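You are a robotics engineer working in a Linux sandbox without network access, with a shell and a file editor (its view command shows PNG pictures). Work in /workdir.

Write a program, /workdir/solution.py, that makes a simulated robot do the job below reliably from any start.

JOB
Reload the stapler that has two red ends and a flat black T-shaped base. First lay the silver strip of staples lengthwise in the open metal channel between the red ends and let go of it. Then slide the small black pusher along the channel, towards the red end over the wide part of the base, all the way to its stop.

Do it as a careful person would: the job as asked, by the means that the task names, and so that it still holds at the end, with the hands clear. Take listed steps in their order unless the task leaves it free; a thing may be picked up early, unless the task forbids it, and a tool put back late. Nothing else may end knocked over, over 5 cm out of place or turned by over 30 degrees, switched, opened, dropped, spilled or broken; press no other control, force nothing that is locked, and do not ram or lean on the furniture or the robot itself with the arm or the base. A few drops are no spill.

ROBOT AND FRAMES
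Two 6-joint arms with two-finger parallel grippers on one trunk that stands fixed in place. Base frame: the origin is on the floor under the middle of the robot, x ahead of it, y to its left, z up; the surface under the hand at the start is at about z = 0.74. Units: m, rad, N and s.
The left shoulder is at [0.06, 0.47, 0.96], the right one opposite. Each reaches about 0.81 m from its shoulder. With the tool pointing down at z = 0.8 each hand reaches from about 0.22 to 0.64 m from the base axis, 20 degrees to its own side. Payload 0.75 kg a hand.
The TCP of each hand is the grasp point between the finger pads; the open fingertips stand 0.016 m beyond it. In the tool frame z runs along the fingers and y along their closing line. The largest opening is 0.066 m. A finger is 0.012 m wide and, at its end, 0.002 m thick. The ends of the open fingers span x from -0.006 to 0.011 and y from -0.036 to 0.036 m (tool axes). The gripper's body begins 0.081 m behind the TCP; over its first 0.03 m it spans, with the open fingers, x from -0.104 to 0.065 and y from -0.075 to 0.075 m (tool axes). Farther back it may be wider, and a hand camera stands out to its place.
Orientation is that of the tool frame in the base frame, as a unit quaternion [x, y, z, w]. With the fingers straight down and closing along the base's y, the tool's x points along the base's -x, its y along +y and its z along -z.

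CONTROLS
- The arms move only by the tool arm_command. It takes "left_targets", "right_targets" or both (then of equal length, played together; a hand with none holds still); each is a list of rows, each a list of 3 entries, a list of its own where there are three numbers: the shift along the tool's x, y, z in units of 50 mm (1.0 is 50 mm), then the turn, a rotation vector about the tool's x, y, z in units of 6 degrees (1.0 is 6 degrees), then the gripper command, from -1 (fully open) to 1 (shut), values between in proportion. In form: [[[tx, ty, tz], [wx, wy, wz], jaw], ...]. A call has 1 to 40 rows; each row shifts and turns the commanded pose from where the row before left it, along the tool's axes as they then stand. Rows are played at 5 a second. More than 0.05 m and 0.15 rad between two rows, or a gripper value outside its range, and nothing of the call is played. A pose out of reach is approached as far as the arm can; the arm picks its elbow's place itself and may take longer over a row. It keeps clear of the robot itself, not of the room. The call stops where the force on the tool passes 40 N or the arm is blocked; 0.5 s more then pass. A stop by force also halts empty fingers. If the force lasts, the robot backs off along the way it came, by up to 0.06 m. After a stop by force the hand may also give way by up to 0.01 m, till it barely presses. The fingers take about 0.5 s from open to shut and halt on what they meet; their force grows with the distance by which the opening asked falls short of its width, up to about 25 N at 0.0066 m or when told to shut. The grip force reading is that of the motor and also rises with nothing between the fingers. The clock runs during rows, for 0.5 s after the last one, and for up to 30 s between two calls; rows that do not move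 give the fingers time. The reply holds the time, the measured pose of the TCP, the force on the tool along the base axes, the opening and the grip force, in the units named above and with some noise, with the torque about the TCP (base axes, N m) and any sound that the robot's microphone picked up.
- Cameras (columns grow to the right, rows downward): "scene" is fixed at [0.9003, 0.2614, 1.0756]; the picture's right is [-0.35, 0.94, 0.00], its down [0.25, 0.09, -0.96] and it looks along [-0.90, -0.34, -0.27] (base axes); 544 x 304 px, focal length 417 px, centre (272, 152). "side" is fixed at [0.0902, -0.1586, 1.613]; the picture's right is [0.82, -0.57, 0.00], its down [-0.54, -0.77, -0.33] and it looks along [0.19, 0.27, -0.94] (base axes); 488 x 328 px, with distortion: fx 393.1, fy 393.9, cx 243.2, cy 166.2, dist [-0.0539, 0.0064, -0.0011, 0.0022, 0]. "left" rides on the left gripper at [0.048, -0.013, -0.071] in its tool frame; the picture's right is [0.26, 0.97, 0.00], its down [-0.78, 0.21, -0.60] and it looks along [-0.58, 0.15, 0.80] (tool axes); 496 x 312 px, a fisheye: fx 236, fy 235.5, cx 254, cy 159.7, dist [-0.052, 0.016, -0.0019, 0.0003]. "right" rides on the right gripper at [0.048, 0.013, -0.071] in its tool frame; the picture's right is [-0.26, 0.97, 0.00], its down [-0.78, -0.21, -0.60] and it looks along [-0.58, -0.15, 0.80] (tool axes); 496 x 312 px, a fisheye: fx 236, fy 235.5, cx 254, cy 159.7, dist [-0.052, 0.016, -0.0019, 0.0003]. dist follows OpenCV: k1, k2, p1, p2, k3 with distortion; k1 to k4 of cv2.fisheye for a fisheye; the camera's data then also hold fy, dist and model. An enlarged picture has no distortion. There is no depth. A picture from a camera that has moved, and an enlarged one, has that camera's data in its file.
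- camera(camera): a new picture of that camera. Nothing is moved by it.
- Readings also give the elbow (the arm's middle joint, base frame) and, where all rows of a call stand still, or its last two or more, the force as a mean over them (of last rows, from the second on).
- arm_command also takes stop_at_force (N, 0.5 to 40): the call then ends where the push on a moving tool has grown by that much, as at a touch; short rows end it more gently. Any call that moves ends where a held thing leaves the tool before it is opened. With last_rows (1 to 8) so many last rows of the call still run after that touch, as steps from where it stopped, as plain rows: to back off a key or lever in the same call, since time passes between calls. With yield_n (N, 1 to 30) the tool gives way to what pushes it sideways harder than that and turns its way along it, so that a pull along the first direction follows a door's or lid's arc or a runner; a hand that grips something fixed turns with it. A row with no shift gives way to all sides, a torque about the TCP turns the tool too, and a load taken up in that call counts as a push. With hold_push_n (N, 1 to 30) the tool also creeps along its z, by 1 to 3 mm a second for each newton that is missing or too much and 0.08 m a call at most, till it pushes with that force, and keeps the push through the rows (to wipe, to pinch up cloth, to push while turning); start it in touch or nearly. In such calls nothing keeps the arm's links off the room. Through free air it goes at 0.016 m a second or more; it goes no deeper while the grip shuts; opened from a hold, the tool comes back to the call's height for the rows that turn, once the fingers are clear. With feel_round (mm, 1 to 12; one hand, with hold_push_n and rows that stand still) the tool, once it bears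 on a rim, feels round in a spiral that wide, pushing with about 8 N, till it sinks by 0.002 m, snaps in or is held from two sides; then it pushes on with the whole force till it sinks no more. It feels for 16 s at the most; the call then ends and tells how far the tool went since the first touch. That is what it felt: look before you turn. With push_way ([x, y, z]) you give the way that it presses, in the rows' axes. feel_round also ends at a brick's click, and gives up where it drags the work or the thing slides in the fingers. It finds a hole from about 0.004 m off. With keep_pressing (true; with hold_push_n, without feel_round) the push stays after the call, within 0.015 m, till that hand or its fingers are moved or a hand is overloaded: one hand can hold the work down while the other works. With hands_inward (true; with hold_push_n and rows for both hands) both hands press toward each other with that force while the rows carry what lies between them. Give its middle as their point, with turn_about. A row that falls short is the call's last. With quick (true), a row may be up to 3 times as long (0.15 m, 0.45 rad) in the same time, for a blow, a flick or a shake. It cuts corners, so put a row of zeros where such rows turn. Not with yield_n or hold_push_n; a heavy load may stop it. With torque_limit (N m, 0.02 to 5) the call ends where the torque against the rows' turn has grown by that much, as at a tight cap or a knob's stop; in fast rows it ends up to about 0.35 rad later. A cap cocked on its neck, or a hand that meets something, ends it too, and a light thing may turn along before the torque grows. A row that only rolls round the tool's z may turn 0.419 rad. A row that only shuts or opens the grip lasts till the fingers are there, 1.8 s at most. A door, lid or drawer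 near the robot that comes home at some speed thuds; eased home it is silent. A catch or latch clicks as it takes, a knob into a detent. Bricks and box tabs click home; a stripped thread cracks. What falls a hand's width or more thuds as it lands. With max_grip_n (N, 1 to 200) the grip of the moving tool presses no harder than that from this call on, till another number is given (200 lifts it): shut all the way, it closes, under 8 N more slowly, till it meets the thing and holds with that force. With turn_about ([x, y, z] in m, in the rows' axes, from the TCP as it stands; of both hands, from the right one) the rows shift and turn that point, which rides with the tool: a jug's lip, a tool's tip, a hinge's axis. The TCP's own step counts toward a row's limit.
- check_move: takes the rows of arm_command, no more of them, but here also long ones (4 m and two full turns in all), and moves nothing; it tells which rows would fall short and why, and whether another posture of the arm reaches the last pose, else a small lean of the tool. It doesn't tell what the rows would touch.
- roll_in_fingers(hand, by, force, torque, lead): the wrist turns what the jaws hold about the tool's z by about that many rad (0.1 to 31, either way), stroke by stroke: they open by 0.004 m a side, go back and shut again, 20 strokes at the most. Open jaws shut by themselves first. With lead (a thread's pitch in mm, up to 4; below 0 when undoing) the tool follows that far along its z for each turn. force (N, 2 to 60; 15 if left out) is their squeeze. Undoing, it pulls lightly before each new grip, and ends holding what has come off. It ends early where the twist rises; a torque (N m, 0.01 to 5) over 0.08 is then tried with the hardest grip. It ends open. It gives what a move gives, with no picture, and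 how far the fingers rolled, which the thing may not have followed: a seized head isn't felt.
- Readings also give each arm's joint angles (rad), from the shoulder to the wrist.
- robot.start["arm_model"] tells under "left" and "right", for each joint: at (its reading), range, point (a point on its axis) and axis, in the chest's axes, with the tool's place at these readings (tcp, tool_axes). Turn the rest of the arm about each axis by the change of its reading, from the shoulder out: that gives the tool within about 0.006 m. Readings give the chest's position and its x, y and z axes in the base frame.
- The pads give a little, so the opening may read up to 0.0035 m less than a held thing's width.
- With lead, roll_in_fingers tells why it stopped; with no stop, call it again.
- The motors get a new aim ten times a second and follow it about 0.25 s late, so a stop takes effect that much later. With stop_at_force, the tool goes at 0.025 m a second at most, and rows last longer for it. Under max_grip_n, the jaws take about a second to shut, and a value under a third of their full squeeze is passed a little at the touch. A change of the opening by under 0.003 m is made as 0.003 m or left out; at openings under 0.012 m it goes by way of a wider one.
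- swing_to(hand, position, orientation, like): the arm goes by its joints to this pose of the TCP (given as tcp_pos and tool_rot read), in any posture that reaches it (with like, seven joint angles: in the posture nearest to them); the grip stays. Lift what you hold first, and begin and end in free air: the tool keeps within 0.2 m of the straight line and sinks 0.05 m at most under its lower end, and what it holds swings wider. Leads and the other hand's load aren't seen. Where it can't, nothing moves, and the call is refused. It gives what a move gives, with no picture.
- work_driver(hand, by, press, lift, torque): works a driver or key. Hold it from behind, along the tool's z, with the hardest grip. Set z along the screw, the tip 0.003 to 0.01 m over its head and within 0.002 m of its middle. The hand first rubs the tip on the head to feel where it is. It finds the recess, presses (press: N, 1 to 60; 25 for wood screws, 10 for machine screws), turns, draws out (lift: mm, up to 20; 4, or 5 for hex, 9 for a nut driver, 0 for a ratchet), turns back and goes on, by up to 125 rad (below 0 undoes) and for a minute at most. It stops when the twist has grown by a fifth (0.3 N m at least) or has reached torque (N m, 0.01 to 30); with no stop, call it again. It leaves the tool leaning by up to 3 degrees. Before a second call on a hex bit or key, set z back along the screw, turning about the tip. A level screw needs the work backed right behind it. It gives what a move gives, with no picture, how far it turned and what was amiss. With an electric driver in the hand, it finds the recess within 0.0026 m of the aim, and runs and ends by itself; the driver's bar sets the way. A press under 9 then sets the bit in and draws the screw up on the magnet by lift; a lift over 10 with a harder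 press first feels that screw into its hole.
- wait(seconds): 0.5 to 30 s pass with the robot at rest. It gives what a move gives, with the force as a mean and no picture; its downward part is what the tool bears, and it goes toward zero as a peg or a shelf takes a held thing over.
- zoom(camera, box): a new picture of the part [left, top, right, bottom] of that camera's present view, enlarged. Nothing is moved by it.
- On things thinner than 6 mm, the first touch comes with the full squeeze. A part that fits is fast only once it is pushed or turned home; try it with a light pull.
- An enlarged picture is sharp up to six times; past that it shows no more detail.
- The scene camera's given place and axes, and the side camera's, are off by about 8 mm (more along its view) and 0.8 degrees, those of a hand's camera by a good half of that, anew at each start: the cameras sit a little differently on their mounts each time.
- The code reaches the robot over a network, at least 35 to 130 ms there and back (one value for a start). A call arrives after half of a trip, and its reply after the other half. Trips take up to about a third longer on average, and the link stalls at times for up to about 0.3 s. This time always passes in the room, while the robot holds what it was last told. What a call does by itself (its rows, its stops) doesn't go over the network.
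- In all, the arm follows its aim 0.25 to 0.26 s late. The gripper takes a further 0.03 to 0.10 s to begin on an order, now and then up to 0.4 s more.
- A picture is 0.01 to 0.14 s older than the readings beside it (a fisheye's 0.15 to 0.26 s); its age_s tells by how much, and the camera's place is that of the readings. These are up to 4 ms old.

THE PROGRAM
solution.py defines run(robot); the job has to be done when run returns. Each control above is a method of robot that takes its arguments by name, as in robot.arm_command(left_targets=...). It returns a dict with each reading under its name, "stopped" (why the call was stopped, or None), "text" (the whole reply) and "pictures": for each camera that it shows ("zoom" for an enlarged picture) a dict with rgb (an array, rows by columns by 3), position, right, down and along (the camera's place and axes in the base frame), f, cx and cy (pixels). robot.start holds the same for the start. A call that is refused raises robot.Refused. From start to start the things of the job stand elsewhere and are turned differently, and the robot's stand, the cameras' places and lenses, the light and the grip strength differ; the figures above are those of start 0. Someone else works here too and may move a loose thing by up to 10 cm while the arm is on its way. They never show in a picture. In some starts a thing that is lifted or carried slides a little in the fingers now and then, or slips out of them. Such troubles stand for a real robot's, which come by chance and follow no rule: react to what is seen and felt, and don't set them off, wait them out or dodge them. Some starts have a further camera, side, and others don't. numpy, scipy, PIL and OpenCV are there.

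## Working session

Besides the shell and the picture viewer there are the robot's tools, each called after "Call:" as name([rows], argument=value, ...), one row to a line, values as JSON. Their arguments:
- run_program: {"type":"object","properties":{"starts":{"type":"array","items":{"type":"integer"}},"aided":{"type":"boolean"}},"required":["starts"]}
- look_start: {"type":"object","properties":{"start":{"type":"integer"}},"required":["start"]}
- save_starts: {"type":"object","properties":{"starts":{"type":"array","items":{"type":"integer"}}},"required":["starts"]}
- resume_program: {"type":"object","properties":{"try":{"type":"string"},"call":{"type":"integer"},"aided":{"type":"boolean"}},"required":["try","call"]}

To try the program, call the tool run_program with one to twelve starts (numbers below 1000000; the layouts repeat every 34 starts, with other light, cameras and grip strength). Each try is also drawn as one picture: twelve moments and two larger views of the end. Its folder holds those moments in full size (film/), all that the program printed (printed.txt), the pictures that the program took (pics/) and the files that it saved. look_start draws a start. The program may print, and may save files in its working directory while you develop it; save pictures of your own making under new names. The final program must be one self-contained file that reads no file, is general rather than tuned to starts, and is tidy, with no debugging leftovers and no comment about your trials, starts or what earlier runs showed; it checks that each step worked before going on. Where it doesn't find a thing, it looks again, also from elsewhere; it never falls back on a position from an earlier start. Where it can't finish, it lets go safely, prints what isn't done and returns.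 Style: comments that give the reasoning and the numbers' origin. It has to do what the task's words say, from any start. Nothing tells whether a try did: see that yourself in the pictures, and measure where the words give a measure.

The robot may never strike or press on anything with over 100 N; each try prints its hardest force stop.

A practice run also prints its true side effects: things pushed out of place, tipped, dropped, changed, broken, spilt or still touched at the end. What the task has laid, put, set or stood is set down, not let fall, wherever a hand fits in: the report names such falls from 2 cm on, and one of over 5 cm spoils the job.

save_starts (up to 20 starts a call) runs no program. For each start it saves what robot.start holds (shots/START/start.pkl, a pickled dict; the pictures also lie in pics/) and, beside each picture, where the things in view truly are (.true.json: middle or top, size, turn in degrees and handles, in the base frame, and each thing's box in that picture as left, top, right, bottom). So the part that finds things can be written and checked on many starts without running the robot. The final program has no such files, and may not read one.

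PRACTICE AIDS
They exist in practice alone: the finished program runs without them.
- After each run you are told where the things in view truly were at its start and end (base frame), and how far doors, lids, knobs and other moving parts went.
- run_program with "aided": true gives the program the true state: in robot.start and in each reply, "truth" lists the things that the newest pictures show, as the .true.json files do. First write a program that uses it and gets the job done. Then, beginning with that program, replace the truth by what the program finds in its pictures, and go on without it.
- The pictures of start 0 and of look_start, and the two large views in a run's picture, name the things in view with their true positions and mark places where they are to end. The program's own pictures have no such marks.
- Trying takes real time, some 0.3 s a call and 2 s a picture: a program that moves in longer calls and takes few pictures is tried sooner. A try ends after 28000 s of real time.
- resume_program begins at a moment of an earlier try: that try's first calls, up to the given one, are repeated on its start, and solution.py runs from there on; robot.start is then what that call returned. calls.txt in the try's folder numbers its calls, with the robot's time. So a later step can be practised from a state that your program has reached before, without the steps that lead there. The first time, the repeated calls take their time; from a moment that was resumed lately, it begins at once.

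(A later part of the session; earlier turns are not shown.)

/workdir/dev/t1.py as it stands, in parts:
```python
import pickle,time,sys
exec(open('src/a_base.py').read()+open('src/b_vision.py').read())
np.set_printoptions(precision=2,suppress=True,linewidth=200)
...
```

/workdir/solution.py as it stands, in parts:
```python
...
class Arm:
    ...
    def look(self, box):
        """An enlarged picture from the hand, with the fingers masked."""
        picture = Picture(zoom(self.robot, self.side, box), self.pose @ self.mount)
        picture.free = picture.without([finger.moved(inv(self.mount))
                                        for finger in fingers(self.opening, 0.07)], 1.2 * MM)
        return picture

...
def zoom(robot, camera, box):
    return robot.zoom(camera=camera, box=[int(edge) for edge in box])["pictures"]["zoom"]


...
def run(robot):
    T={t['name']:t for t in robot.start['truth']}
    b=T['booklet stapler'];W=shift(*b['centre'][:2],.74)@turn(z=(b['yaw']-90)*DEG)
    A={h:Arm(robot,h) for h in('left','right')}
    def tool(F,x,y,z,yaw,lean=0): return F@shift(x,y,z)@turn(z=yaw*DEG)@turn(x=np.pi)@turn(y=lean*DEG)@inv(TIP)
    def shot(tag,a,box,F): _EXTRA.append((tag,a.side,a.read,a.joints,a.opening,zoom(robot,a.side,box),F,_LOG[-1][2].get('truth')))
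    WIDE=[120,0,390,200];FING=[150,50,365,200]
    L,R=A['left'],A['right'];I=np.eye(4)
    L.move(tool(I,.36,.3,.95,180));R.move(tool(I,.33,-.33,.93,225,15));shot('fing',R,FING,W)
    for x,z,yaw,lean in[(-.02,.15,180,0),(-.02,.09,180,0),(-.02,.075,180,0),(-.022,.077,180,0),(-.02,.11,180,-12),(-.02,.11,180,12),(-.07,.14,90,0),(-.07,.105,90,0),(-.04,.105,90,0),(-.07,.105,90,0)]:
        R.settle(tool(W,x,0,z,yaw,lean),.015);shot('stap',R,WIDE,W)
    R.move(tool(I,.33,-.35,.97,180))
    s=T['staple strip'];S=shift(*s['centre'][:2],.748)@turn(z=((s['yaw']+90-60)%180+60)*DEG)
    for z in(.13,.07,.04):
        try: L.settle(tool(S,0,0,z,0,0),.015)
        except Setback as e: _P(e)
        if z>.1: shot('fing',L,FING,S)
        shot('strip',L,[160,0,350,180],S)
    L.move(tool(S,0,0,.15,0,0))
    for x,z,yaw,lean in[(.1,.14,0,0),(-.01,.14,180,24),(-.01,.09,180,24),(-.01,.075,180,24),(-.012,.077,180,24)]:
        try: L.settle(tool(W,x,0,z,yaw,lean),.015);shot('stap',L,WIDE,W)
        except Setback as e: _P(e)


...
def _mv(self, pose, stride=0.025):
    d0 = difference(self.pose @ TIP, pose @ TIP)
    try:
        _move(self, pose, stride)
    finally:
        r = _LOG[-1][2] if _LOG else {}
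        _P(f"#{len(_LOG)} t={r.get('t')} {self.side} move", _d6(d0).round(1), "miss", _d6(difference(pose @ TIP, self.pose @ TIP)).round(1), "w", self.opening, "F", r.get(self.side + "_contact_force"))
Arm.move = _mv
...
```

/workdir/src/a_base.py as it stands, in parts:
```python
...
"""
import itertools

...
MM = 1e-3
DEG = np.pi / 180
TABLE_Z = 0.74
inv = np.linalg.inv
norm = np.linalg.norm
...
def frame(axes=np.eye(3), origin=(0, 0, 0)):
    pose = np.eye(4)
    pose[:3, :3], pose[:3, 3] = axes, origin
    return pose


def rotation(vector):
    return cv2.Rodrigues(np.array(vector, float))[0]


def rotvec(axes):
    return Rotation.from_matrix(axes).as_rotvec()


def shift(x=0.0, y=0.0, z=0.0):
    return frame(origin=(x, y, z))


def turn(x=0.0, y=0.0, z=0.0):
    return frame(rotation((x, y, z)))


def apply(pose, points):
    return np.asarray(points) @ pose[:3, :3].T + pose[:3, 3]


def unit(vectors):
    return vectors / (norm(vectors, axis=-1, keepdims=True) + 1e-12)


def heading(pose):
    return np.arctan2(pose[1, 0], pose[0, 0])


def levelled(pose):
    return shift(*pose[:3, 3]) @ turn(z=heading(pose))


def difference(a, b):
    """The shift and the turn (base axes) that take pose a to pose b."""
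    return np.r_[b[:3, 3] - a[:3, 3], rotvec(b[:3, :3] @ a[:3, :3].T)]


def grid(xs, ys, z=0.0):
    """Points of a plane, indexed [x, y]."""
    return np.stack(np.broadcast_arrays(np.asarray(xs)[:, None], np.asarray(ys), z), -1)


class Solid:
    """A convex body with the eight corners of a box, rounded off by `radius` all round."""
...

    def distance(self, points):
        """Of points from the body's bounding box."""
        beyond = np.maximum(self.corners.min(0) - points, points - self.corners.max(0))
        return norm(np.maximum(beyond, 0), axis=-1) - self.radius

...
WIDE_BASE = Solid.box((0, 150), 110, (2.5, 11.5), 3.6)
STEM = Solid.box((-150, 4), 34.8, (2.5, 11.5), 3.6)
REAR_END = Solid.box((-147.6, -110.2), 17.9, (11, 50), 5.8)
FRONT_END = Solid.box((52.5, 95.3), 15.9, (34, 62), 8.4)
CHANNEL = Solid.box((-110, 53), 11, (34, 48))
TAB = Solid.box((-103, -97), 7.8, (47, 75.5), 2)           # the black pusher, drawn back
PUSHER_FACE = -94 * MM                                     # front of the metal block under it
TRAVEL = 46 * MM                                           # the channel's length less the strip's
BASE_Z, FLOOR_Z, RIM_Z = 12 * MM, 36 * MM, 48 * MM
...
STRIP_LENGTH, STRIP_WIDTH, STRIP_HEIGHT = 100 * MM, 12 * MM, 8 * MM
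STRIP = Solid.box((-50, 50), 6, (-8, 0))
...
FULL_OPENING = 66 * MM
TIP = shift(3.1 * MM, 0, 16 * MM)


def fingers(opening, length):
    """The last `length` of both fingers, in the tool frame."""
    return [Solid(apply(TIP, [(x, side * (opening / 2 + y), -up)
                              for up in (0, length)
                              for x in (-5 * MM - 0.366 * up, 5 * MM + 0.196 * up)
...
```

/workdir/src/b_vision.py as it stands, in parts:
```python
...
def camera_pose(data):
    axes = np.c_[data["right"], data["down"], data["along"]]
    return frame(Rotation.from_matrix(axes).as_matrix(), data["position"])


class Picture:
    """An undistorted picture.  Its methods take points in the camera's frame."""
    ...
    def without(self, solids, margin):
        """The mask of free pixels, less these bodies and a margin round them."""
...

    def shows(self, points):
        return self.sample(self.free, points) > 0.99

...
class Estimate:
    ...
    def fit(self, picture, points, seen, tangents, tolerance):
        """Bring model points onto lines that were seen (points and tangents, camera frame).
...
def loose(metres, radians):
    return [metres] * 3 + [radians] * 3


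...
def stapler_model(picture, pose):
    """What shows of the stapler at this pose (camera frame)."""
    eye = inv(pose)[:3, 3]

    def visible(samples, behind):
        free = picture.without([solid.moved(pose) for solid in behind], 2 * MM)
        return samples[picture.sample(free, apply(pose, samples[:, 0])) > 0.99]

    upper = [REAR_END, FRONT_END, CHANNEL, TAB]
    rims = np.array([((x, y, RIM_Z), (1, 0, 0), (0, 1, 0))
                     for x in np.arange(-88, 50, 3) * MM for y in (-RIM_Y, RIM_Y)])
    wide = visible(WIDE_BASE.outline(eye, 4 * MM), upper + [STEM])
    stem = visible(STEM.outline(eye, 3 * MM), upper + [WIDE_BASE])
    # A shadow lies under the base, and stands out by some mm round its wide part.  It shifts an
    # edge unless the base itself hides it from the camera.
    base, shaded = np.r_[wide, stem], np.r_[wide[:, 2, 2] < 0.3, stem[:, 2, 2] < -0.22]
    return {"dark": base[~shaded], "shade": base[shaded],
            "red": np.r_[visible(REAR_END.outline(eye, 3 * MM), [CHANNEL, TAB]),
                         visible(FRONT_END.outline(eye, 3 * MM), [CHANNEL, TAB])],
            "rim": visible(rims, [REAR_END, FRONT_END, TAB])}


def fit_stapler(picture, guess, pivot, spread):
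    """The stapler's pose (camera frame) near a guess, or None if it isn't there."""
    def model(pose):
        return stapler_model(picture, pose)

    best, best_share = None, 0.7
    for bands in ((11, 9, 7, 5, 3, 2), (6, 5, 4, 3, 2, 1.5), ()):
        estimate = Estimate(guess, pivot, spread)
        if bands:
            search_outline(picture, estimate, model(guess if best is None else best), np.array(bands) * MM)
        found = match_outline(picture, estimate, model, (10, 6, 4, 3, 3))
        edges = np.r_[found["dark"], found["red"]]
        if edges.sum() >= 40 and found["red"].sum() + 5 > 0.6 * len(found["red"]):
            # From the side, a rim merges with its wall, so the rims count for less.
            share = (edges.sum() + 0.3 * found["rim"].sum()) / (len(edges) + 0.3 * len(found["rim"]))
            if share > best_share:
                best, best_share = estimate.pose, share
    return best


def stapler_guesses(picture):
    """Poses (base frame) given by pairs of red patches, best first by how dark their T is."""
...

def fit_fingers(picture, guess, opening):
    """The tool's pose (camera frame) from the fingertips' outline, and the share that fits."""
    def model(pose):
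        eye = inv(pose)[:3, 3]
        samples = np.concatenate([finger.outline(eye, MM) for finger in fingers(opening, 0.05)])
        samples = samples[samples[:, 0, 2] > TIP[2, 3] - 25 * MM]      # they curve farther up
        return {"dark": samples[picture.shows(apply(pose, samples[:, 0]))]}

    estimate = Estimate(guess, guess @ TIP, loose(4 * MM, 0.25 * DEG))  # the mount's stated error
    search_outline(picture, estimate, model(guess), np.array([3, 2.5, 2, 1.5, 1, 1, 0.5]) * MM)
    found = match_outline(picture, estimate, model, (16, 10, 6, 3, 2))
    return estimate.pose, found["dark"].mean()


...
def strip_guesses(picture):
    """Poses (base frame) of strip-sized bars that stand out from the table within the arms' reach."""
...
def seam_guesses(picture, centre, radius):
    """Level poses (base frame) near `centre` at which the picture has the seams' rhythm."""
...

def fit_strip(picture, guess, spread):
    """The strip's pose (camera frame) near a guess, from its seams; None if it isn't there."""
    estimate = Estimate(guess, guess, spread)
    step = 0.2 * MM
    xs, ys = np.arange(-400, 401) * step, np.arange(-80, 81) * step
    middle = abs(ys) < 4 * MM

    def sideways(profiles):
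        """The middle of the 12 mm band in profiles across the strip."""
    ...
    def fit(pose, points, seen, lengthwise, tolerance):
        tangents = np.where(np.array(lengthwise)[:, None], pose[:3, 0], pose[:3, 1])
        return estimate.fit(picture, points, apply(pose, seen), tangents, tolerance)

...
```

```bash
cd /workdir && cat > src/c_arm.py <<'EOF'
# ------------------------------------------------------------------------------ the robot

class Setback(Exception):
    """A step did not go as planned; the job looks again and takes it up anew."""


class Camera:
    """A fixed camera, and what a hand's camera has in common with one."""

    def __init__(self, robot, name):
        self.robot, self.name = robot, name
        self.lens = robot.start["pictures"][name]

    @property
    def eye(self):
        return camera_pose(self.lens)

    def overview(self):
        return Picture(self.robot.camera(camera=self.name)["pictures"][self.name], self.eye)

    def look_at(self, points):
        """An enlarged picture of these points, as far as they lie within 43 degrees of its axis."""
        lens, points = self.lens, apply(inv(self.eye), points)
        off_axis = np.minimum(np.arctan2(norm(points[:, :2], axis=1), points[:, 2]), 43 * DEG)
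        radius = off_axis if lens.get("model") == "fisheye" else np.tan(off_axis)
        pixels = unit(points[:, :2]) * radius[:, None] * lens["f"] + (lens["cx"], lens["cy"])
        size = np.array(np.shape(lens["rgb"])[1::-1])
        low = np.clip(pixels.min(0), 0, size - 60)
        box = np.r_[low, np.clip(pixels.max(0), low + 60, size)].astype(int).tolist()
        return Picture(self.robot.zoom(camera=self.name, box=box)["pictures"]["zoom"], self.eye)

    def locate(self, seen, expected):
        """The pose of a thing that is `seen` in the camera's frame."""
        return levelled(self.eye @ seen)


class Arm(Camera):
    """One arm with its gripper and camera.

    `read` is the tool's pose by the motors and `aim` the pose last commanded.  `pose` is the
    reading turned by `skew`, the error in its orientation as far as the camera has shown it.
    `mount` is the camera's pose in the tool frame, and `held` that of the strip in the fingers.
    """

    def __init__(self, robot, side):
        super().__init__(robot, side)
        start = robot.start
        model = start["arm_model"][side]
        chest = frame(squared(np.transpose(start["chest axes"])), start["chest position"])
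        self.used = np.any(model["axis"], axis=1)          # one of the seven entries is a blank
        self.axes = unit(np.array(model["axis"])[self.used]) @ chest[:3, :3].T
        self.pivots = apply(chest, np.array(model["point"])[self.used])
        self.limits = np.array(model["range"])[self.used].T
        self.limits[0, 4] = 0.1                            # a straight wrist would have to flip
        self.first_joints = np.array(model["at"])[self.used]
        self.first_pose = chest @ frame(squared(np.transpose(model["tool_axes"])), model["tcp"])
        self.note(start)
        self.aim, self.jaw, self.skew, self.held = self.read, -1.0, np.eye(3), None
        self.mount = inv(self.read) @ camera_pose(self.lens)
        # Friction halts each joint short of its aim, by 1 cm at the tool for the shoulder.  These
        # are typical lags for falling and for rising angles; each free move corrects them.
        self.lags = np.outer((-1, 1), (2.5, 15, 9, 3, 3, 2)) * 1e-3

    def note(self, reply):
        self.read = frame(Rotation.from_quat(reply[self.name + "_tool_rot"]).as_matrix(),
                          reply[self.name + "_tcp_pos"])
        # The angles are rounded to half a millimetre at the tool; the pose gives them finer.
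        self.joints = self.solve(self.read, np.array(reply[self.name + "_joint angles"])[self.used])
        self.opening = reply[self.name + "_grip_width"]

    @property
    def pose(self):
        return frame(self.skew @ self.read[:3, :3], self.read[:3, 3])

    def as_read(self, pose):
        return frame(self.skew.T @ pose[:3, :3], pose[:3, 3])

    # ---- looking

    @property
    def eye(self):
        return self.pose @ self.mount

    def overview(self):
        return self.look_at(apply(self.eye, [(-1, 0, 1), (1, 0, 1), (0, -1, 1), (0, 0.4, 1)]))

    def look_at(self, points, mask_fingers=True):
        picture = super().look_at(points)
        if mask_fingers:
            picture.hide([finger.moved(inv(self.mount)) for finger in fingers(self.opening, 0.07)], 1.2 * MM)
        return picture

    def locate(self, seen, expected):
        """The pose of a thing that is `seen` in the camera's frame.

        Things lie level and keep their heading, so what seems otherwise is put down to the
        hand's skew, unless it is more than twice the 6 degrees that the readings may be off.
        """
        skew = levelled(expected)[:3, :3] @ (self.read @ self.mount @ seen)[:3, :3].T
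        if norm(rotvec(skew)) < 13 * DEG:
            self.skew = skew
        return self.eye @ seen

    # ---- kinematics

    def forward(self, joints):
        """The tool's pose and its Jacobian."""
        link, axes, pivots = np.eye(4), [], []
        for axis, pivot, angle in zip(self.axes, self.pivots, joints - self.first_joints):
            axes.append(link[:3, :3] @ axis)
            pivots.append(apply(link, pivot))
            spin = rotation(axis * angle)
            link = link @ frame(spin, pivot - spin @ pivot)
        tool = link @ self.first_pose
        return tool, np.c_[np.cross(axes, tool[:3, 3] - np.array(pivots)), axes].T

    def solve(self, goal, joints):
        """The joint angles near `joints` that bring the reading to `goal`, or closest to it."""
        for _ in range(25):
            tool, jacobian = self.forward(joints)
            # The roll is kept apart so that the last joint takes all of it, however large.
            local = tool[:3, :3].T @ goal[:3, :3]
            roll = np.arctan2(local[1, 0] - local[0, 1], local[0, 0] + local[1, 1])
            miss = np.r_[goal[:3, 3] - tool[:3, 3], np.cross(tool[:3, 2], goal[:3, 2])]
            if norm(miss) + abs(roll) < 2e-5:
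                break
            step = np.linalg.solve(jacobian.T @ jacobian + 1e-5 * np.eye(6), jacobian.T @ miss)
            joints = joints + step / max(1, abs(step).max() / 0.3)
            joints[5] += roll * (jacobian[3:, 5] @ tool[:3, 2])
        return joints

    def slack(self, goal, joints):
        """How far (rad) these angles keep from their limits; below 0 if they miss `goal`."""
        if norm(difference(self.forward(joints)[0], goal)) > MM:
            return -1.0
        return min((joints - self.limits[0]).min(), (self.limits[1] - joints).min())

    def ease(self, pose):
        """The joints' slack at a pose, reached by any roll of the wrist."""
        goal = self.as_read(pose)
        joints = self.solve(goal, self.joints)
        joints[5] = (joints[5] + np.pi) % (2 * np.pi) - np.pi
        return self.slack(goal, joints)

    def route(self, goal, stride):
        """Joint angles, row by row, for a straight way to `goal` that starts and ends gently."""
        axes, way = self.read[:3, :3], goal[:3, 3] - self.read[:3, 3]
        tilt = np.cross(axes[:, 2], goal[:3, 2])
        tilt = unit(tilt) * np.arctan2(norm(tilt), axes[:, 2] @ goal[:3, 2])
        short = heading((rotation(tilt) @ axes).T @ goal[:3, :3])
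        for roll in (short, short - np.sign(short) * 2 * np.pi):       # the long way, if the wrist must
            count = int(np.ceil(np.pi / 2 * max(norm(way) / stride, np.hypot(roll, norm(tilt)) / 0.1)))
            route = [self.joints]
            for part in np.sin(np.linspace(0, np.pi / 2, count + 2)[1:]) ** 2:
                pose = frame(rotation(tilt * part) @ axes, self.read[:3, 3] + way * part) @ turn(z=roll * part)
                route.append(self.solve(pose, route[-1]))
                if self.slack(pose, route[-1]) < 0.02:
                    break
            else:
                return route
        raise Setback(f"the {self.name} hand does not reach {goal[:3, 3].round(3)}")

    # ---- moving

    def play(self, aims):
        """Command these poses, one a row."""
        for first in range(0, len(aims), 40):
            rows, aim = [], self.aim
            for pose in aims[first:first + 40]:
                step, aim = inv(aim) @ pose, pose
                rows.append([(step[:3, 3] / 0.05).tolist(), (rotvec(step[:3, :3]) / (6 * DEG)).tolist(),
                             self.jaw])
            reply = self.robot.arm_command(**{self.name + "_targets": rows})
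            self.note(reply)
            trouble = reply["stopped"] or "; ".join(key for key in reply if "out of reach" in key)
            self.aim = self.read if trouble else aim
            if trouble:
                raise Setback(f"the {self.name} arm stopped: {trouble}")

    def move(self, pose, stride=0.025, free=True):
        """Go straight to a pose, by at most `stride` a row, leading each joint by its lag."""
        route = self.route(self.as_read(pose), stride)
        lead = self.solve(self.aim, self.joints) - self.joints
        sense, farthest, aims = np.zeros(6), self.joints, []
        for joints in route[1:]:
            moving = abs(joints - farthest) > 0.001        # less is below the motors' resolution
            sense = np.where(moving, np.sign(joints - farthest), sense)
            farthest = np.where(moving | ((joints - farthest) * sense > 0), joints, farthest)
            lead = np.select([sense < 0, sense > 0], list(self.lags), lead)
            if not aims:
                aims.append(self.joints + 0.7 * lead)      # take up the play, so that all start together
            aims.append(farthest + lead)
        self.play([self.forward(joints)[0] for joints in aims])
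        if free:
            for lags, moved in zip(self.lags, (sense < 0, sense > 0)):
                lags[moved] += 0.7 * (np.clip(aims[-1] - self.joints, -0.035, 0.035) - lags)[moved]

    def open_to(self, opening):
        self.jaw = float(np.clip(1 - 2 * opening / FULL_OPENING, -1, 1))
        self.play([self.aim] * 3)


EOF
python3 - <<'EOF'
s=open('src/a_base.py').read()
s=s.replace('''def shift(x=0.0''','''def squared(axes):
    """The true rotation nearest to axes that were given rounded."""
    return Rotation.from_matrix(axes).as_matrix()


def shift(x=0.0''')
s=s.replace('''    def distance(self, points):''','''    def grown(self, margin):
        """The corners of the bounding box, with a margin."""
        reach = self.radius + margin
        return np.array(list(itertools.product(*zip(self.corners.min(0) - reach, self.corners.max(0) + reach))))

    def edge_points(self):
        return np.concatenate([np.linspace(self.corners[i], self.corners[j], 12) for i, j in self.EDGES])

    def distance(self, points):''')
s=s.replace('''PUSHER_FACE = -94 * MM                                     # front of the metal block under it
''','''UPPER_PARTS = [REAR_END, FRONT_END, CHANNEL, TAB]
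STAPLER = UPPER_PARTS + [WIDE_BASE, STEM]
''')
s=s.replace('''TIP = shift(3.1 * MM, 0, 16 * MM)
''','''TIP = shift(3.1 * MM, 0, 16 * MM)
# Behind them, in the tool frame: their rail, a housing on one side and the camera on the other.
HAND = [Solid.box((-22, 20), 75, (-111, -81)), Solid.box((-104, -20), 26, (-145, -98)),
        Solid.box((20, 65), 28, (-100, -70))]
# The plate that the arms stand on overhangs the table (base frame).
PLATE = Solid.box((-200, 180), 600, (740, 835))
''')
open('src/a_base.py','w').write(s)
s=open('src/b_vision.py').read()
s=s.replace('''    axes = np.c_[data["right"], data["down"], data["along"]]
    return frame(Rotation.from_matrix(axes).as_matrix(), data["position"])''','''    return frame(squared(np.c_[data["right"], data["down"], data["along"]]), data["position"])''')
s=s.replace('''    def shows(self, points):''','''    def hide(self, solids, margin):
        self.free = self.without(solids, margin)

    def shows(self, points):''')
s=s.replace('''    upper = [REAR_END, FRONT_END, CHANNEL, TAB]
''','').replace("upper + [","UPPER_PARTS + [")
open('src/b_vision.py','w').write(s)
EOF
cat > src/d_job.py <<'EOF'
# ------------------------------------------------------------------------------ the job

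HALF_TURN = turn(z=np.pi)
TIP_ENDS = apply(TIP, [(-5 * MM, 0, 0), (5 * MM, 0, 0)])
STRIP_ENDS = np.array([(x, 0, -STRIP_HEIGHT) for x in (-STRIP_LENGTH / 2, STRIP_LENGTH / 2)])
BITE = 4.5 * MM                 # fingertips below the strip's top; 3.5 mm stay free under them
GRASP_OPENING = 26 * MM         # 7 mm a side for the error of the last step down
CLEAR_Z = TABLE_Z + 0.14        # fingertips over the robot's plate and all that is on the table
# In the stapler's frame: the strip midway between the pusher and the front end, and places on
# the wide base where one hand can leave it for the other.
IN_CHANNEL = shift(-18 * MM, 0, FLOOR_Z + STRIP_HEIGHT)
ON_BASE = [shift(x * MM, y * MM, BASE_Z + STRIP_HEIGHT) for x in (55, 90) for y in (-85, -60, 60, 85)]

Plan = collections.namedtuple("Plan", "cost arm strip grasp target")


def pointing_down(x, y, z, yaw=0.0, lean=0.0):
    """The tool's pose with its tips at a point, its x heading `yaw` and its tips leaning that way."""
    return shift(x, y, z) @ turn(z=yaw) @ turn(x=np.pi) @ turn(y=lean) @ inv(TIP)


def raised(pose, height):
    return shift(z=height) @ pose


class Job:
    """The steps of the job.  `stapler` and `strip` are their poses as last seen."""

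    def __init__(self, robot):
        self.arms = [Arm(robot, side) for side in ("left", "right")]
        self.cameras = [Camera(robot, name) for name in ("scene", "side") if name in robot.start["pictures"]]
        self.calibrated = []
        self.stapler = self.strip = None
        self.loaded = False

    # ---- getting about

    def rise(self, arm):
        height = CLEAR_Z - (arm.pose @ TIP)[2, 3]
        if height > 0.015:
            arm.move(raised(arm.pose, height), 0.02)

    def park(self, arm, yaw=np.pi):
        """Out to its own side, where it neither hides the things nor meets the other hand."""
        pose = pointing_down(0.33, 0.45 if arm.name == "left" else -0.45, TABLE_Z + 0.2, yaw)
        if norm(difference(arm.pose, pose) * np.repeat((1, 0.1), 3)) > 0.02:
            self.rise(arm)
            arm.skew = np.eye(3)
            arm.move(pose)

    def hover(self, arm, pose):
        """Bring an empty hand to a pose, over everything, with the other hand out of the way."""
        for other in self.arms:
            if other is not arm and other.held is None:
                self.park(other)
        if norm(difference(arm.pose, pose) * np.repeat((1, 0.1), 3)) > 0.03:
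            self.rise(arm)
        height = CLEAR_Z - (pose @ TIP)[2, 3]
        if height > 0.03:
            arm.move(raised(pose, height))
        arm.move(pose)

    def calibrate(self, arm):
        """Find where the camera sits on the hand; it takes a light ground behind both fingers."""
        fits = []
        for yaw in np.array([180, 140, 220, 100, 260]) * DEG:
            if arm.ease(pointing_down(*arm.pose[:3, 3], yaw)) > 0.1 or not fits:
                self.park(arm, yaw)
                corners = np.concatenate([finger.grown(8 * MM) for finger in fingers(arm.opening, 0.012)])
                picture = arm.look_at(apply(arm.pose, corners), mask_fingers=False)
                fits.append(fit_fingers(picture, inv(arm.mount), arm.opening))
                if fits[-1][1] > 0.92:
                    break
        tool, share = max(fits, key=lambda fit: fit[1])
        if share < 0.7:
            raise Setback(f"the {arm.name} camera does not make out its fingers")
        arm.mount = inv(tool)
        self.calibrated.append(arm)

    # ---- finding the things

    def viewpoints(self):
        """The fixed cameras, then the hands' cameras over one part of the table after another."""
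        yield from self.cameras
        for y, x in itertools.product((0.25, 0.05, -0.15, 0.45, -0.35), (0.22, 0.40)):
            arm = self.arms[y < 0]
            if all(other.held is None for other in self.arms):
                self.hover(arm, pointing_down(x + 0.06, y, TABLE_Z + 0.17, np.pi, 10 * DEG))
                yield arm

    def view_stapler(self, camera, guess, margin):
        corners = np.concatenate([solid.grown(margin) for solid in STAPLER])
        return camera.look_at(apply(guess, corners))

    def find_stapler(self):
        for camera in self.viewpoints():
            for guess in stapler_guesses(camera.overview()):
                picture = self.view_stapler(camera, guess, 0.02)
                seen = fit_stapler(picture, inv(picture.pose) @ guess, inv(picture.pose) @ guess,
                                   loose(0.015, 3 * DEG))
                if seen is not None:
                    self.stapler = camera.locate(seen, guess)
                    return
        raise Setback("the stapler is nowhere to be seen")

    def see_stapler(self, arm, spread=loose(4 * MM, 1.5 * DEG)):
        """Take the stapler's pose, and that of a held strip, from a picture of the hand's camera."""
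        picture = self.view_stapler(arm, self.stapler, 2 * spread[0])
        if arm.held is not None:
            self.see_held(arm, picture)
            picture.hide([STRIP.moved(inv(arm.mount) @ arm.held)], 1.5 * MM)
        seen = fit_stapler(picture, inv(picture.pose) @ self.stapler, inv(arm.mount), spread)
        if seen is None:
            raise Setback("the stapler is not where it was")
        self.stapler = arm.locate(seen, self.stapler)

    def seek_strip(self, camera, centre, radius):
        """Look for the strip within `radius` of a point; tells whether it is there."""
        reach = np.array([-1, 1]) * (radius + STRIP_LENGTH / 2)
        picture = camera.look_at(centre + grid(reach, reach).reshape(-1, 3))
        for guess in seam_guesses(picture, centre, radius):
            spread = loose(0.015, (5 if camera in self.arms else 2) * DEG)
            seen = fit_strip(picture, inv(picture.pose) @ guess, spread)
            if seen is not None:
                expected = guess if self.strip is None else self.strip
                if guess[:3, 0] @ expected[:3, 0] < 0:
                    seen = seen @ HALF_TURN
                self.strip = camera.locate(seen, expected)
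                return True
        return False

    def find_strip(self):
        self.strip = None
        for camera in self.viewpoints():
            for guess in strip_guesses(camera.overview()):
                if self.seek_strip(camera, guess[:3, 3], 0.025):
                    return
        raise Setback("the strip of staples is nowhere to be seen")

    def see_strip(self, arm):
        picture = arm.look_at(apply(self.strip, STRIP.grown(0.016)))
        seen = fit_strip(picture, inv(picture.pose) @ self.strip, loose(5 * MM, 2 * DEG))
        if seen is None:
            raise Setback("the strip is not where it was")
        self.strip = arm.locate(seen, self.strip)

    def see_held(self, arm, picture):
        """The strip may slide along in the fingers, or pivot between their tips."""
        if arm.opening < 3 * MM:
            raise Setback("the fingers are empty")
        for pitch in np.array([0, -15, 15]) * DEG:
            guess = inv(arm.mount) @ TIP @ turn(y=pitch) @ inv(TIP) @ arm.held
            seen = fit_strip(picture, guess, (6 * MM, MM, 2 * MM, 2 * DEG, 6 * DEG, 2 * DEG))
            if seen is not None:
                arm.held = arm.mount @ seen
                return
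        raise Setback("the strip does not show in the fingers")

    # ---- planning

    def strain(self, arm, tool):
        """How badly a pose suits an arm: 0 with ample reach and room, infinite with none."""
        points = apply(tool, np.concatenate([solid.edge_points() for solid in HAND + fingers(GRASP_OPENING, 0.06)]))
        at_stapler = apply(inv(self.stapler), points)
        # The plate is known by the readings only, hence 6 mm more.
        room = min(PLATE.distance(points).min() - 6 * MM,
                   min(solid.distance(at_stapler).min() for solid in UPPER_PARTS if solid is not CHANNEL))
        if room < 2 * MM:
            return np.inf
        ease = min(arm.ease(tool), arm.ease(raised(tool, 0.08)))
        if ease < 0.13:
            return np.inf
        return 10 * max(0, 0.33 - ease) + 100 * max(0, 0.02 - room)

    def transfer(self, arm, strip, target):
        """The best way for one arm to take the strip to a target in the stapler's frame."""
        best = Plan(np.inf, *[None] * 4)
        for slide, lean in itertools.product((0, -0.02, 0.02), np.array([8, 0, 16, 24, -8, -16]) * DEG):
            # Leaning a little brings the camera over the strip; held in its middle, it hangs level.
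            cost = 2 * abs(lean - 8 * DEG) + 60 * abs(slide)
            if cost >= best.cost:
                continue
            grasp = pointing_down(slide, 0, -BITE, 0, lean)
            picks = [(self.strain(arm, pose @ grasp), pose) for pose in (strip, strip @ HALF_TURN)]
            # The camera looks along the strip's -x, and should have the front end before it.
            places = [(self.strain(arm, self.stapler @ pose @ grasp) + (pose[0, 0] * (0.04 - pose[0, 3]) > 0), pose)
                      for pose in (target, target @ HALF_TURN)]
            pick, place = (min(options, key=lambda option: option[0]) for options in (picks, places))
            if cost + pick[0] + place[0] < best.cost:
                best = Plan(cost + pick[0] + place[0], arm, pick[1], grasp, place[1])
        return best

    def plan(self):
        """Into the channel if one hand reaches both; else onto the base, for a second grasp."""
        def best(strip, target):
            return min((self.transfer(arm, strip, target) for arm in self.arms), key=lambda plan: plan.cost)

        plan = best(self.strip, IN_CHANNEL)
        least = plan.cost - 3
        for spot in ON_BASE if least > 0 else ():
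            first = best(self.strip, spot)
            cost = first.cost + (best(self.stapler @ spot, IN_CHANNEL).cost if first.cost < least else 0)
            if cost < least:
                plan, least = first, cost
        if plan.arm is None:
            raise Setback("neither hand can get at the strip and bring it to the stapler")
        self.strip = plan.strip
        return plan

    # ---- moving the strip

    def steer(self, arm, goal, look, points, within):
        """Move until a picture shows `points` (tool frame) at their places in the pose `goal()`.

        `within` is the error allowed along the hand's x, across it and in height.
        """
        def miss():
            error = (apply(arm.pose, points()) - apply(goal(), points())) @ levelled(goal())[:3, :3]
            return (abs(error) / within).max()

        for _ in range(6):
            for _ in range(5):
                arm.move(goal(), 0.008)
                if miss() < 0.8:
                    break
            look(arm)
            if miss() < 1:
                return
        raise Setback(f"the {arm.name} hand does not settle where it should")

    def pick(self):
        """Grasp and lift the strip; returns the plan that the grasp was chosen for."""
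        for _ in range(4):
            plan = self.plan()
            arm = plan.arm
            self.hover(arm, raised(self.strip, 0.11) @ plan.grasp)
            if not self.seek_strip(arm, self.strip[:3, 3], 0.04) and not self.seek_strip(arm, self.strip[:3, 3], 0.12):
                raise Setback("the strip is not where it was")
            if norm(difference(plan.strip, self.strip) * np.repeat((1, 0.1), 3)) < 0.012:
                break
        else:
            raise Setback("the strip does not keep still")

        def grasp(height):
            return lambda: self.strip @ shift(z=height) @ plan.grasp

        def tips():
            return apply(TIP, [(0, -0.013, 0), (0, 0.013, 0)])

        self.steer(arm, grasp(0.05), self.see_strip, tips, np.array([12, 12, 12]) * MM)
        arm.open_to(GRASP_OPENING)
        self.steer(arm, grasp(0.014), self.see_strip, tips, np.array([4, 2.5, 4]) * MM)
        self.steer(arm, grasp(0), self.see_strip, tips, np.array([5, 3, 1.5]) * MM)
        arm.held = inv(arm.pose) @ self.strip
        arm.held[1, 3] = 0
        self.taken_at = arm.read
        arm.open_to(0)
        if not 5 * MM < arm.opening < 15 * MM:
            raise Setback(f"the fingers closed to {arm.opening / MM:.0f} mm, not on the strip")
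        arm.move(raised(arm.pose, 0.035), 0.01)
        self.see_held(arm, arm.look_at(apply(arm.pose @ arm.held, STRIP.grown(0.016))))
        return plan

    def place(self, arm, target):
        """Carry the strip to a target in the stapler's frame and let go of it there."""
        def over(height):
            """The tool's pose with the strip's underside this far above the stapler's feet."""
            return self.stapler @ shift(z=height + STRIP_HEIGHT - target[2, 3]) @ target @ inv(arm.held)

        def ends():
            return apply(arm.held, STRIP_ENDS)

        def release(height):
            lowest = target[2, 3] - STRIP_HEIGHT + 1.5 * MM
            if target[2, 3] > FLOOR_Z:
                tips = apply(inv(self.stapler) @ over(0), TIP_ENDS)[:, 2].min()
                lowest = max(lowest, RIM_Z + 0.5 * MM - tips)
            return over(lowest + height)

        self.find_stapler()
        high = over(0.078)
        start = arm.pose
        way = (high @ arm.held - start @ arm.held)[:3, 3] * (1, 1, 0)
        parts = np.linspace(0, 1, 50)
        centres = apply(inv(self.stapler), (start @ arm.held)[:3, 3] + np.outer(parts, way))
        near = np.min([solid.distance(centres) for solid in UPPER_PARTS], 0) < 0.085
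        part = parts[near.argmax()] if near.any() else 1
        if part > 0:
            low = shift(*(part - 1) * way) @ high
            arm.move(raised(low, (start @ arm.held - low @ arm.held)[2, 3] + 0.008), 0.02)
        arm.move(raised(arm.pose, max(0, (high @ arm.held - arm.pose @ arm.held)[2, 3])), 0.015)
        arm.move(high, 0.02)
        self.see_stapler(arm, loose(0.015, 4 * DEG))
        self.steer(arm, lambda: release(0.025), self.see_stapler, ends, np.array([6, 4, 4]) * MM)
        self.steer(arm, lambda: release(0.009), self.see_stapler, ends, np.array([6, 1.3, 3]) * MM)
        self.steer(arm, lambda: release(0), self.see_stapler, ends, np.array([8, 2.2, 1.8]) * MM)
        self.strip = arm.pose @ arm.held
        arm.open_to(GRASP_OPENING)
        arm.held = None
        self.rise(arm)
        arm.open_to(FULL_OPENING)

    def check_loaded(self, arm):
        self.see_stapler(arm, loose(0.008, 3 * DEG))
        picture = arm.look_at(apply(self.stapler, CHANNEL.grown(0.01)))
        self.loaded = False
        for x in (0, 0.02, -0.02):
            guess = inv(picture.pose) @ self.stapler @ shift(x) @ IN_CHANNEL
            seen = fit_strip(picture, guess, (0.012, 0.003, 0.008, DEG, 4 * DEG, 2 * DEG))
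            if seen is not None:
                self.strip = picture.pose @ seen
                ends = apply(inv(self.stapler) @ self.strip, STRIP_ENDS)
                self.loaded = bool((abs(ends[:, 1:] - (0, FLOOR_Z)) < 5 * MM).all())
                _P("loaded", self.loaded, ends / MM)
                break
        return self.loaded

    # ---- the pusher

    def push(self):
        arm = self.arms[1]

        def behind(travel, height=0.0):
            return self.stapler @ pointing_down(-0.1075 + travel, 0, 0.06 + height, np.pi, -24 * DEG)

        self.hover(arm, self.stapler @ pointing_down(-0.1, 0, 0.14, np.pi, 0))
        self.see_stapler(arm, loose(0.015, 4 * DEG))
        if not self.check_loaded(arm):
            raise Setback("the strip does not lie in the channel")
        arm.open_to(0.004)
        self.steer(arm, lambda: behind(-0.015, 0.03), self.see_stapler, lambda: TIP_ENDS, np.array([5, 5, 5]) * MM)
        self.steer(arm, lambda: behind(-0.012), self.see_stapler, lambda: TIP_ENDS, np.array([5, 2, 3]) * MM)
        for travel in (0.01, 0.025, 0.04, 0.046, 0.052, 0.06):
            arm.move(behind(travel), 0.005, free=False)
            self.see_stapler(arm)
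        arm.move(behind(0.035), 0.005)
        arm.move(behind(0.035, 0.04), 0.01)
        arm.open_to(FULL_OPENING)
        arm.move(self.stapler @ pointing_down(-0.1, 0, 0.14, np.pi, 0))
        self.check_loaded(arm)
        arm.move(self.stapler @ pointing_down(-0.03, 0, 0.12, np.pi, 0))
        self.check_loaded(arm)


def run(robot):
    job = Job(robot)
    for arm in job.arms:
        job.calibrate(arm)
    for _ in range(2):
        job.find_stapler()
        if job.strip is None:
            job.find_strip()
        plan = job.pick()
        job.place(plan.arm, plan.target)
        if plan.target[2, 3] > FLOOR_Z:
            break
    job.push()
    for arm in job.arms:
        job.park(arm)
EOF
sed -i 's/^import itertools$/import collections\nimport itertools/' src/a_base.py
cat > dev/wrap.py <<'EOF'


# ---- development logging (not part of the final program)
import pickle as _pickle, traceback as _tb, time as _time
np.set_printoptions(precision=2, suppress=True, linewidth=200)
_LOG = []; _OUT = []; _FITS = []; _TR = {}
def _P(*a):
    _OUT.append(" ".join(str(x) for x in a).replace("\n", ""))
_print = print
def print(*a):
    _P("PRINT", *a); _print(*a)
def _d6(v): return (np.asarray(v) / ([MM] * 3 + [DEG] * 3)).round(1)
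def _p6(T): return _d6(np.r_[T[:3, 3], Rotation.from_matrix(T[:3, :3]).as_euler("xyz")])
class _Spy:
    def __init__(s, r): s._r = r; s.start = r.start; s.Refused = r.Refused
    def __getattr__(s, n):
        f = getattr(s._r, n)
        def g(**k):
            r = f(**k); _LOG.append((n, k, r))
            for t in r.get("truth") or []:
                if t["name"] in ("staple strip", "booklet stapler"):
                    v = (t.get("centre"), t.get("yaw"))
                    if _TR.get(t["name"]) != v: _TR[t["name"]] = v; _P("   TRUTH", t["name"], *v)
            for key in r:
                if "sound" in key or "heard" in key: _P("   SOUND", key, r[key])
            return r
        return g
_move = Arm.move
def _mv(self, pose, *a, **k):
    d0 = difference(self.pose @ TIP, pose @ TIP)
    try:
        _move(self, pose, *a, **k)
    finally:
        r = _LOG[-1][2] if _LOG else {}
        _P(f"#{len(_LOG)} t={r.get('t')} {self.name} move", _d6(d0), "miss", _d6(difference(pose @ TIP, self.pose @ TIP))[:3], "w", self.opening, "F", r.get(self.name + "_contact_force"))
Arm.move = _mv
_pi = Picture.__init__
def _pinit(self, data, pose):
    _pi(self, data, pose); self._n = len(_LOG)
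Picture.__init__ = _pinit
def _wrapfit(name):
    f = globals()[name]
    def g(picture, guess, *a):
        r = f(picture, guess, *a)
        _FITS.append((name, picture._n, picture.pose, np.packbits(picture.free > .5), guess, a, r))
        X = r[0] if isinstance(r, tuple) else r
        _P(f"#{picture._n} fit{len(_FITS)-1} {name}", None if X is None else (_p6(inv(guess) @ X) if np.shape(X) == (4, 4) else X), r[1] if isinstance(r, tuple) else "")
        return r
    globals()[name] = g
for _n in ("fit_stapler", "fit_strip", "fit_fingers", "fit_pusher"):
    if _n in globals(): _wrapfit(_n)
def _wrapm(name, after=None):
    f = getattr(Job, name, None)
    if f is None: return
    def g(self, *a, **k):
        t = _time.process_time()
        if after is None: _P(">>", name, *[getattr(x, "name", "") for x in a])
        r = f(self, *a, **k)
        if after: _P("  ", name, *after(self, a, r), f"cpu {_time.process_time()-t:.1f}")
        return r
    setattr(Job, name, g)
for _n in ("pick", "place", "push", "find_strip", "calibrate", "put_back", "inspect", "carry", "lay", "recover"): _wrapm(_n)
_wrapm("plan", lambda s, a, r: (r.arm.name, round(r.cost, 2), "strip", _p6(r.strip), "grasp", _p6(r.grasp @ TIP @ turn(x=np.pi)), "target", _p6(r.target)))
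_wrapm("find_stapler", lambda s, a, r: (_p6(s.stapler),))
_wrapm("see_stapler", lambda s, a, r: ("tips", _p6(inv(s.stapler) @ a[0].pose @ TIP)[:3], "skew", (rotvec(a[0].skew) / DEG).round(1), *(() if a[0].held is None else ("ends", (apply(inv(s.stapler) @ a[0].pose @ a[0].held, STRIP_ENDS) / MM).round(1), "grasp", _p6(inv(a[0].held) @ TIP @ turn(x=np.pi))))))
_wrapm("see_strip", lambda s, a, r: ("tips", _p6(inv(s.strip) @ a[0].pose @ TIP @ turn(x=np.pi)), "skew", (rotvec(a[0].skew) / DEG).round(1)))
_run = run
def run(robot):
    try:
        _run(_Spy(robot))
    except BaseException:
        _OUT.append(_tb.format_exc()); raise
    finally:
        _pickle.dump((robot.start, _LOG, _FITS), open("log.pkl", "wb"))
        open("out.txt", "w").write("\n".join(_OUT) + "\n")
EOF
cat > build.sh <<'EOF'
#!/bin/bash
cd /workdir
python3 - "$@" <<'PY'
import sys
s="\n\n\n".join(open(f"src/{n}.py").read().strip("\n") for n in("a_base","b_vision","c_arm","d_job"))+"\n"
for f in sys.argv[1:]: s+=open(f"dev/{f}.py").read()
open("solution.py","w").write(s);compile(s,"solution.py","exec")
PY
EOF
chmod +x build.sh && ./build.sh wrap
```

```text
(no output)
```

Call:
run_program(starts=[0], aided=true)

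```text
start 0: the program ran to its end; ended at 124 s after 75 calls; force stops 0; side effects: none; picture: runs/007_start0/film.png
truly, at the start (base frame, m): staple strip middle [0.303, 0.213, 0.744], turned -53.0 degrees; booklet stapler staple channel top [0.34, -0.08, 0.776], turned 180.0 degrees; booklet stapler staple pusher middle [0.34, -0.15, 0.793], slid to 0.0 (shut 0.0, open 0.046); booklet stapler arm middle [0.34, -0.01, 0.785], turned to -0.0 degrees (shut 0.0, open 5.0); booklet stapler middle [0.34, -0.05, 0.765], turned 180.0 degrees; rubber stamp middle [0.5, -0.27, 0.753], turned -90.0 degrees; rubber stamp middle [0.44, -0.34, 0.753], turned -84.0 degrees; ink cube middle [0.54, 0.12, 0.755], turned -100.0 degrees; gift tag middle [0.633, -0.19, 0.741], turned -85.0 degrees; gift tag middle [0.633, -0.1, 0.741], turned -94.0 degrees; card blank middle [0.46, 0.26, 0.741], turned -91.0 degrees; open ink pad middle [0.62, -0.32, 0.747], turned -90.0 degrees; envelope middle [0.46, -0.49, 0.741], turned -88.0 degrees; stamp platform lid middle [0.702, 0.09, 0.762], turned to -0.8 degrees (shut 0.0, open 168.0); card scrap middle [0.64, -0.45, 0.741], turned -105.0 degrees; eyelet press lever middle [0.821, -0.12, 0.941], turned to -0.0 degrees (shut 0.0, open 46.0)
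truly, at the end (base frame, m): staple strip middle [0.34, -0.039, 0.78], turned 0.0 degrees; booklet stapler staple channel top [0.34, -0.071, 0.776], turned 180.0 degrees; booklet stapler staple pusher middle [0.34, -0.095, 0.793], slid to 0.046 (shut 0.0, open 0.046); rubber stamp middle [0.44, -0.34, 0.753], turned -84.0 degrees; card blank middle [0.46, 0.42, 0.741], turned -88.0 degrees; envelope middle [0.46, -0.49, 0.741], turned -88.0 degrees; card scrap middle [0.47, 0.59, 0.741], turned -80.0 degrees; card blank middle [0.46, 0.26, 0.741], turned -91.0 degrees; rubber stamp middle [0.5, -0.27, 0.753], turned -90.0 degrees; card scrap middle [0.46, 0.67, 0.742], turned -65.0 degrees; powdered card middle [0.47, -0.67, 0.741], turned -92.0 degrees; card scrap middle [0.47, 0.68, 0.741], turned -110.0 degrees; die press die lid middle [0.6, 0.626, 0.8], turned to -0.7 degrees (shut 0.0, open 115.0); die press cutting plate middle [0.6, 0.63, 0.791], slid to 0.0 (shut 0.0, open 0.28); card scrap middle [0.64, -0.45, 0.741], turned -105.0 degrees; open ink pad middle [0.62, -0.32, 0.747], turned -90.0 degrees
truly, parts that move: booklet stapler staple pusher slides from 0 (shut) to 46 (open) mm: 0 at the start, 0 to 46 on the way, 46 at the end; booklet stapler arm turns from 0 (shut) to 5 (open) degrees: -0 at the start, -0 to -0 on the way, -0 at the end; stamp platform lid turns from 0 (shut) to 168 (open) degrees: -0.8 at the start, -0.8 to -0.8 on the way, -0.8 at the end; eyelet press lever turns from 0 (shut) to 46 (open) degrees: -0 at the start, -0 to -0 on the way, -0 at the end; die press die lid turns from 0 (shut) to 115 (open) degrees: -0.7 at the start, -0.7 to -0.7 on the way, -0.7 at the end; die press cutting plate slides from 0 (shut) to 280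 (open) mm: 0 at the start, 0 to 0 on the way, 0 at the end
```

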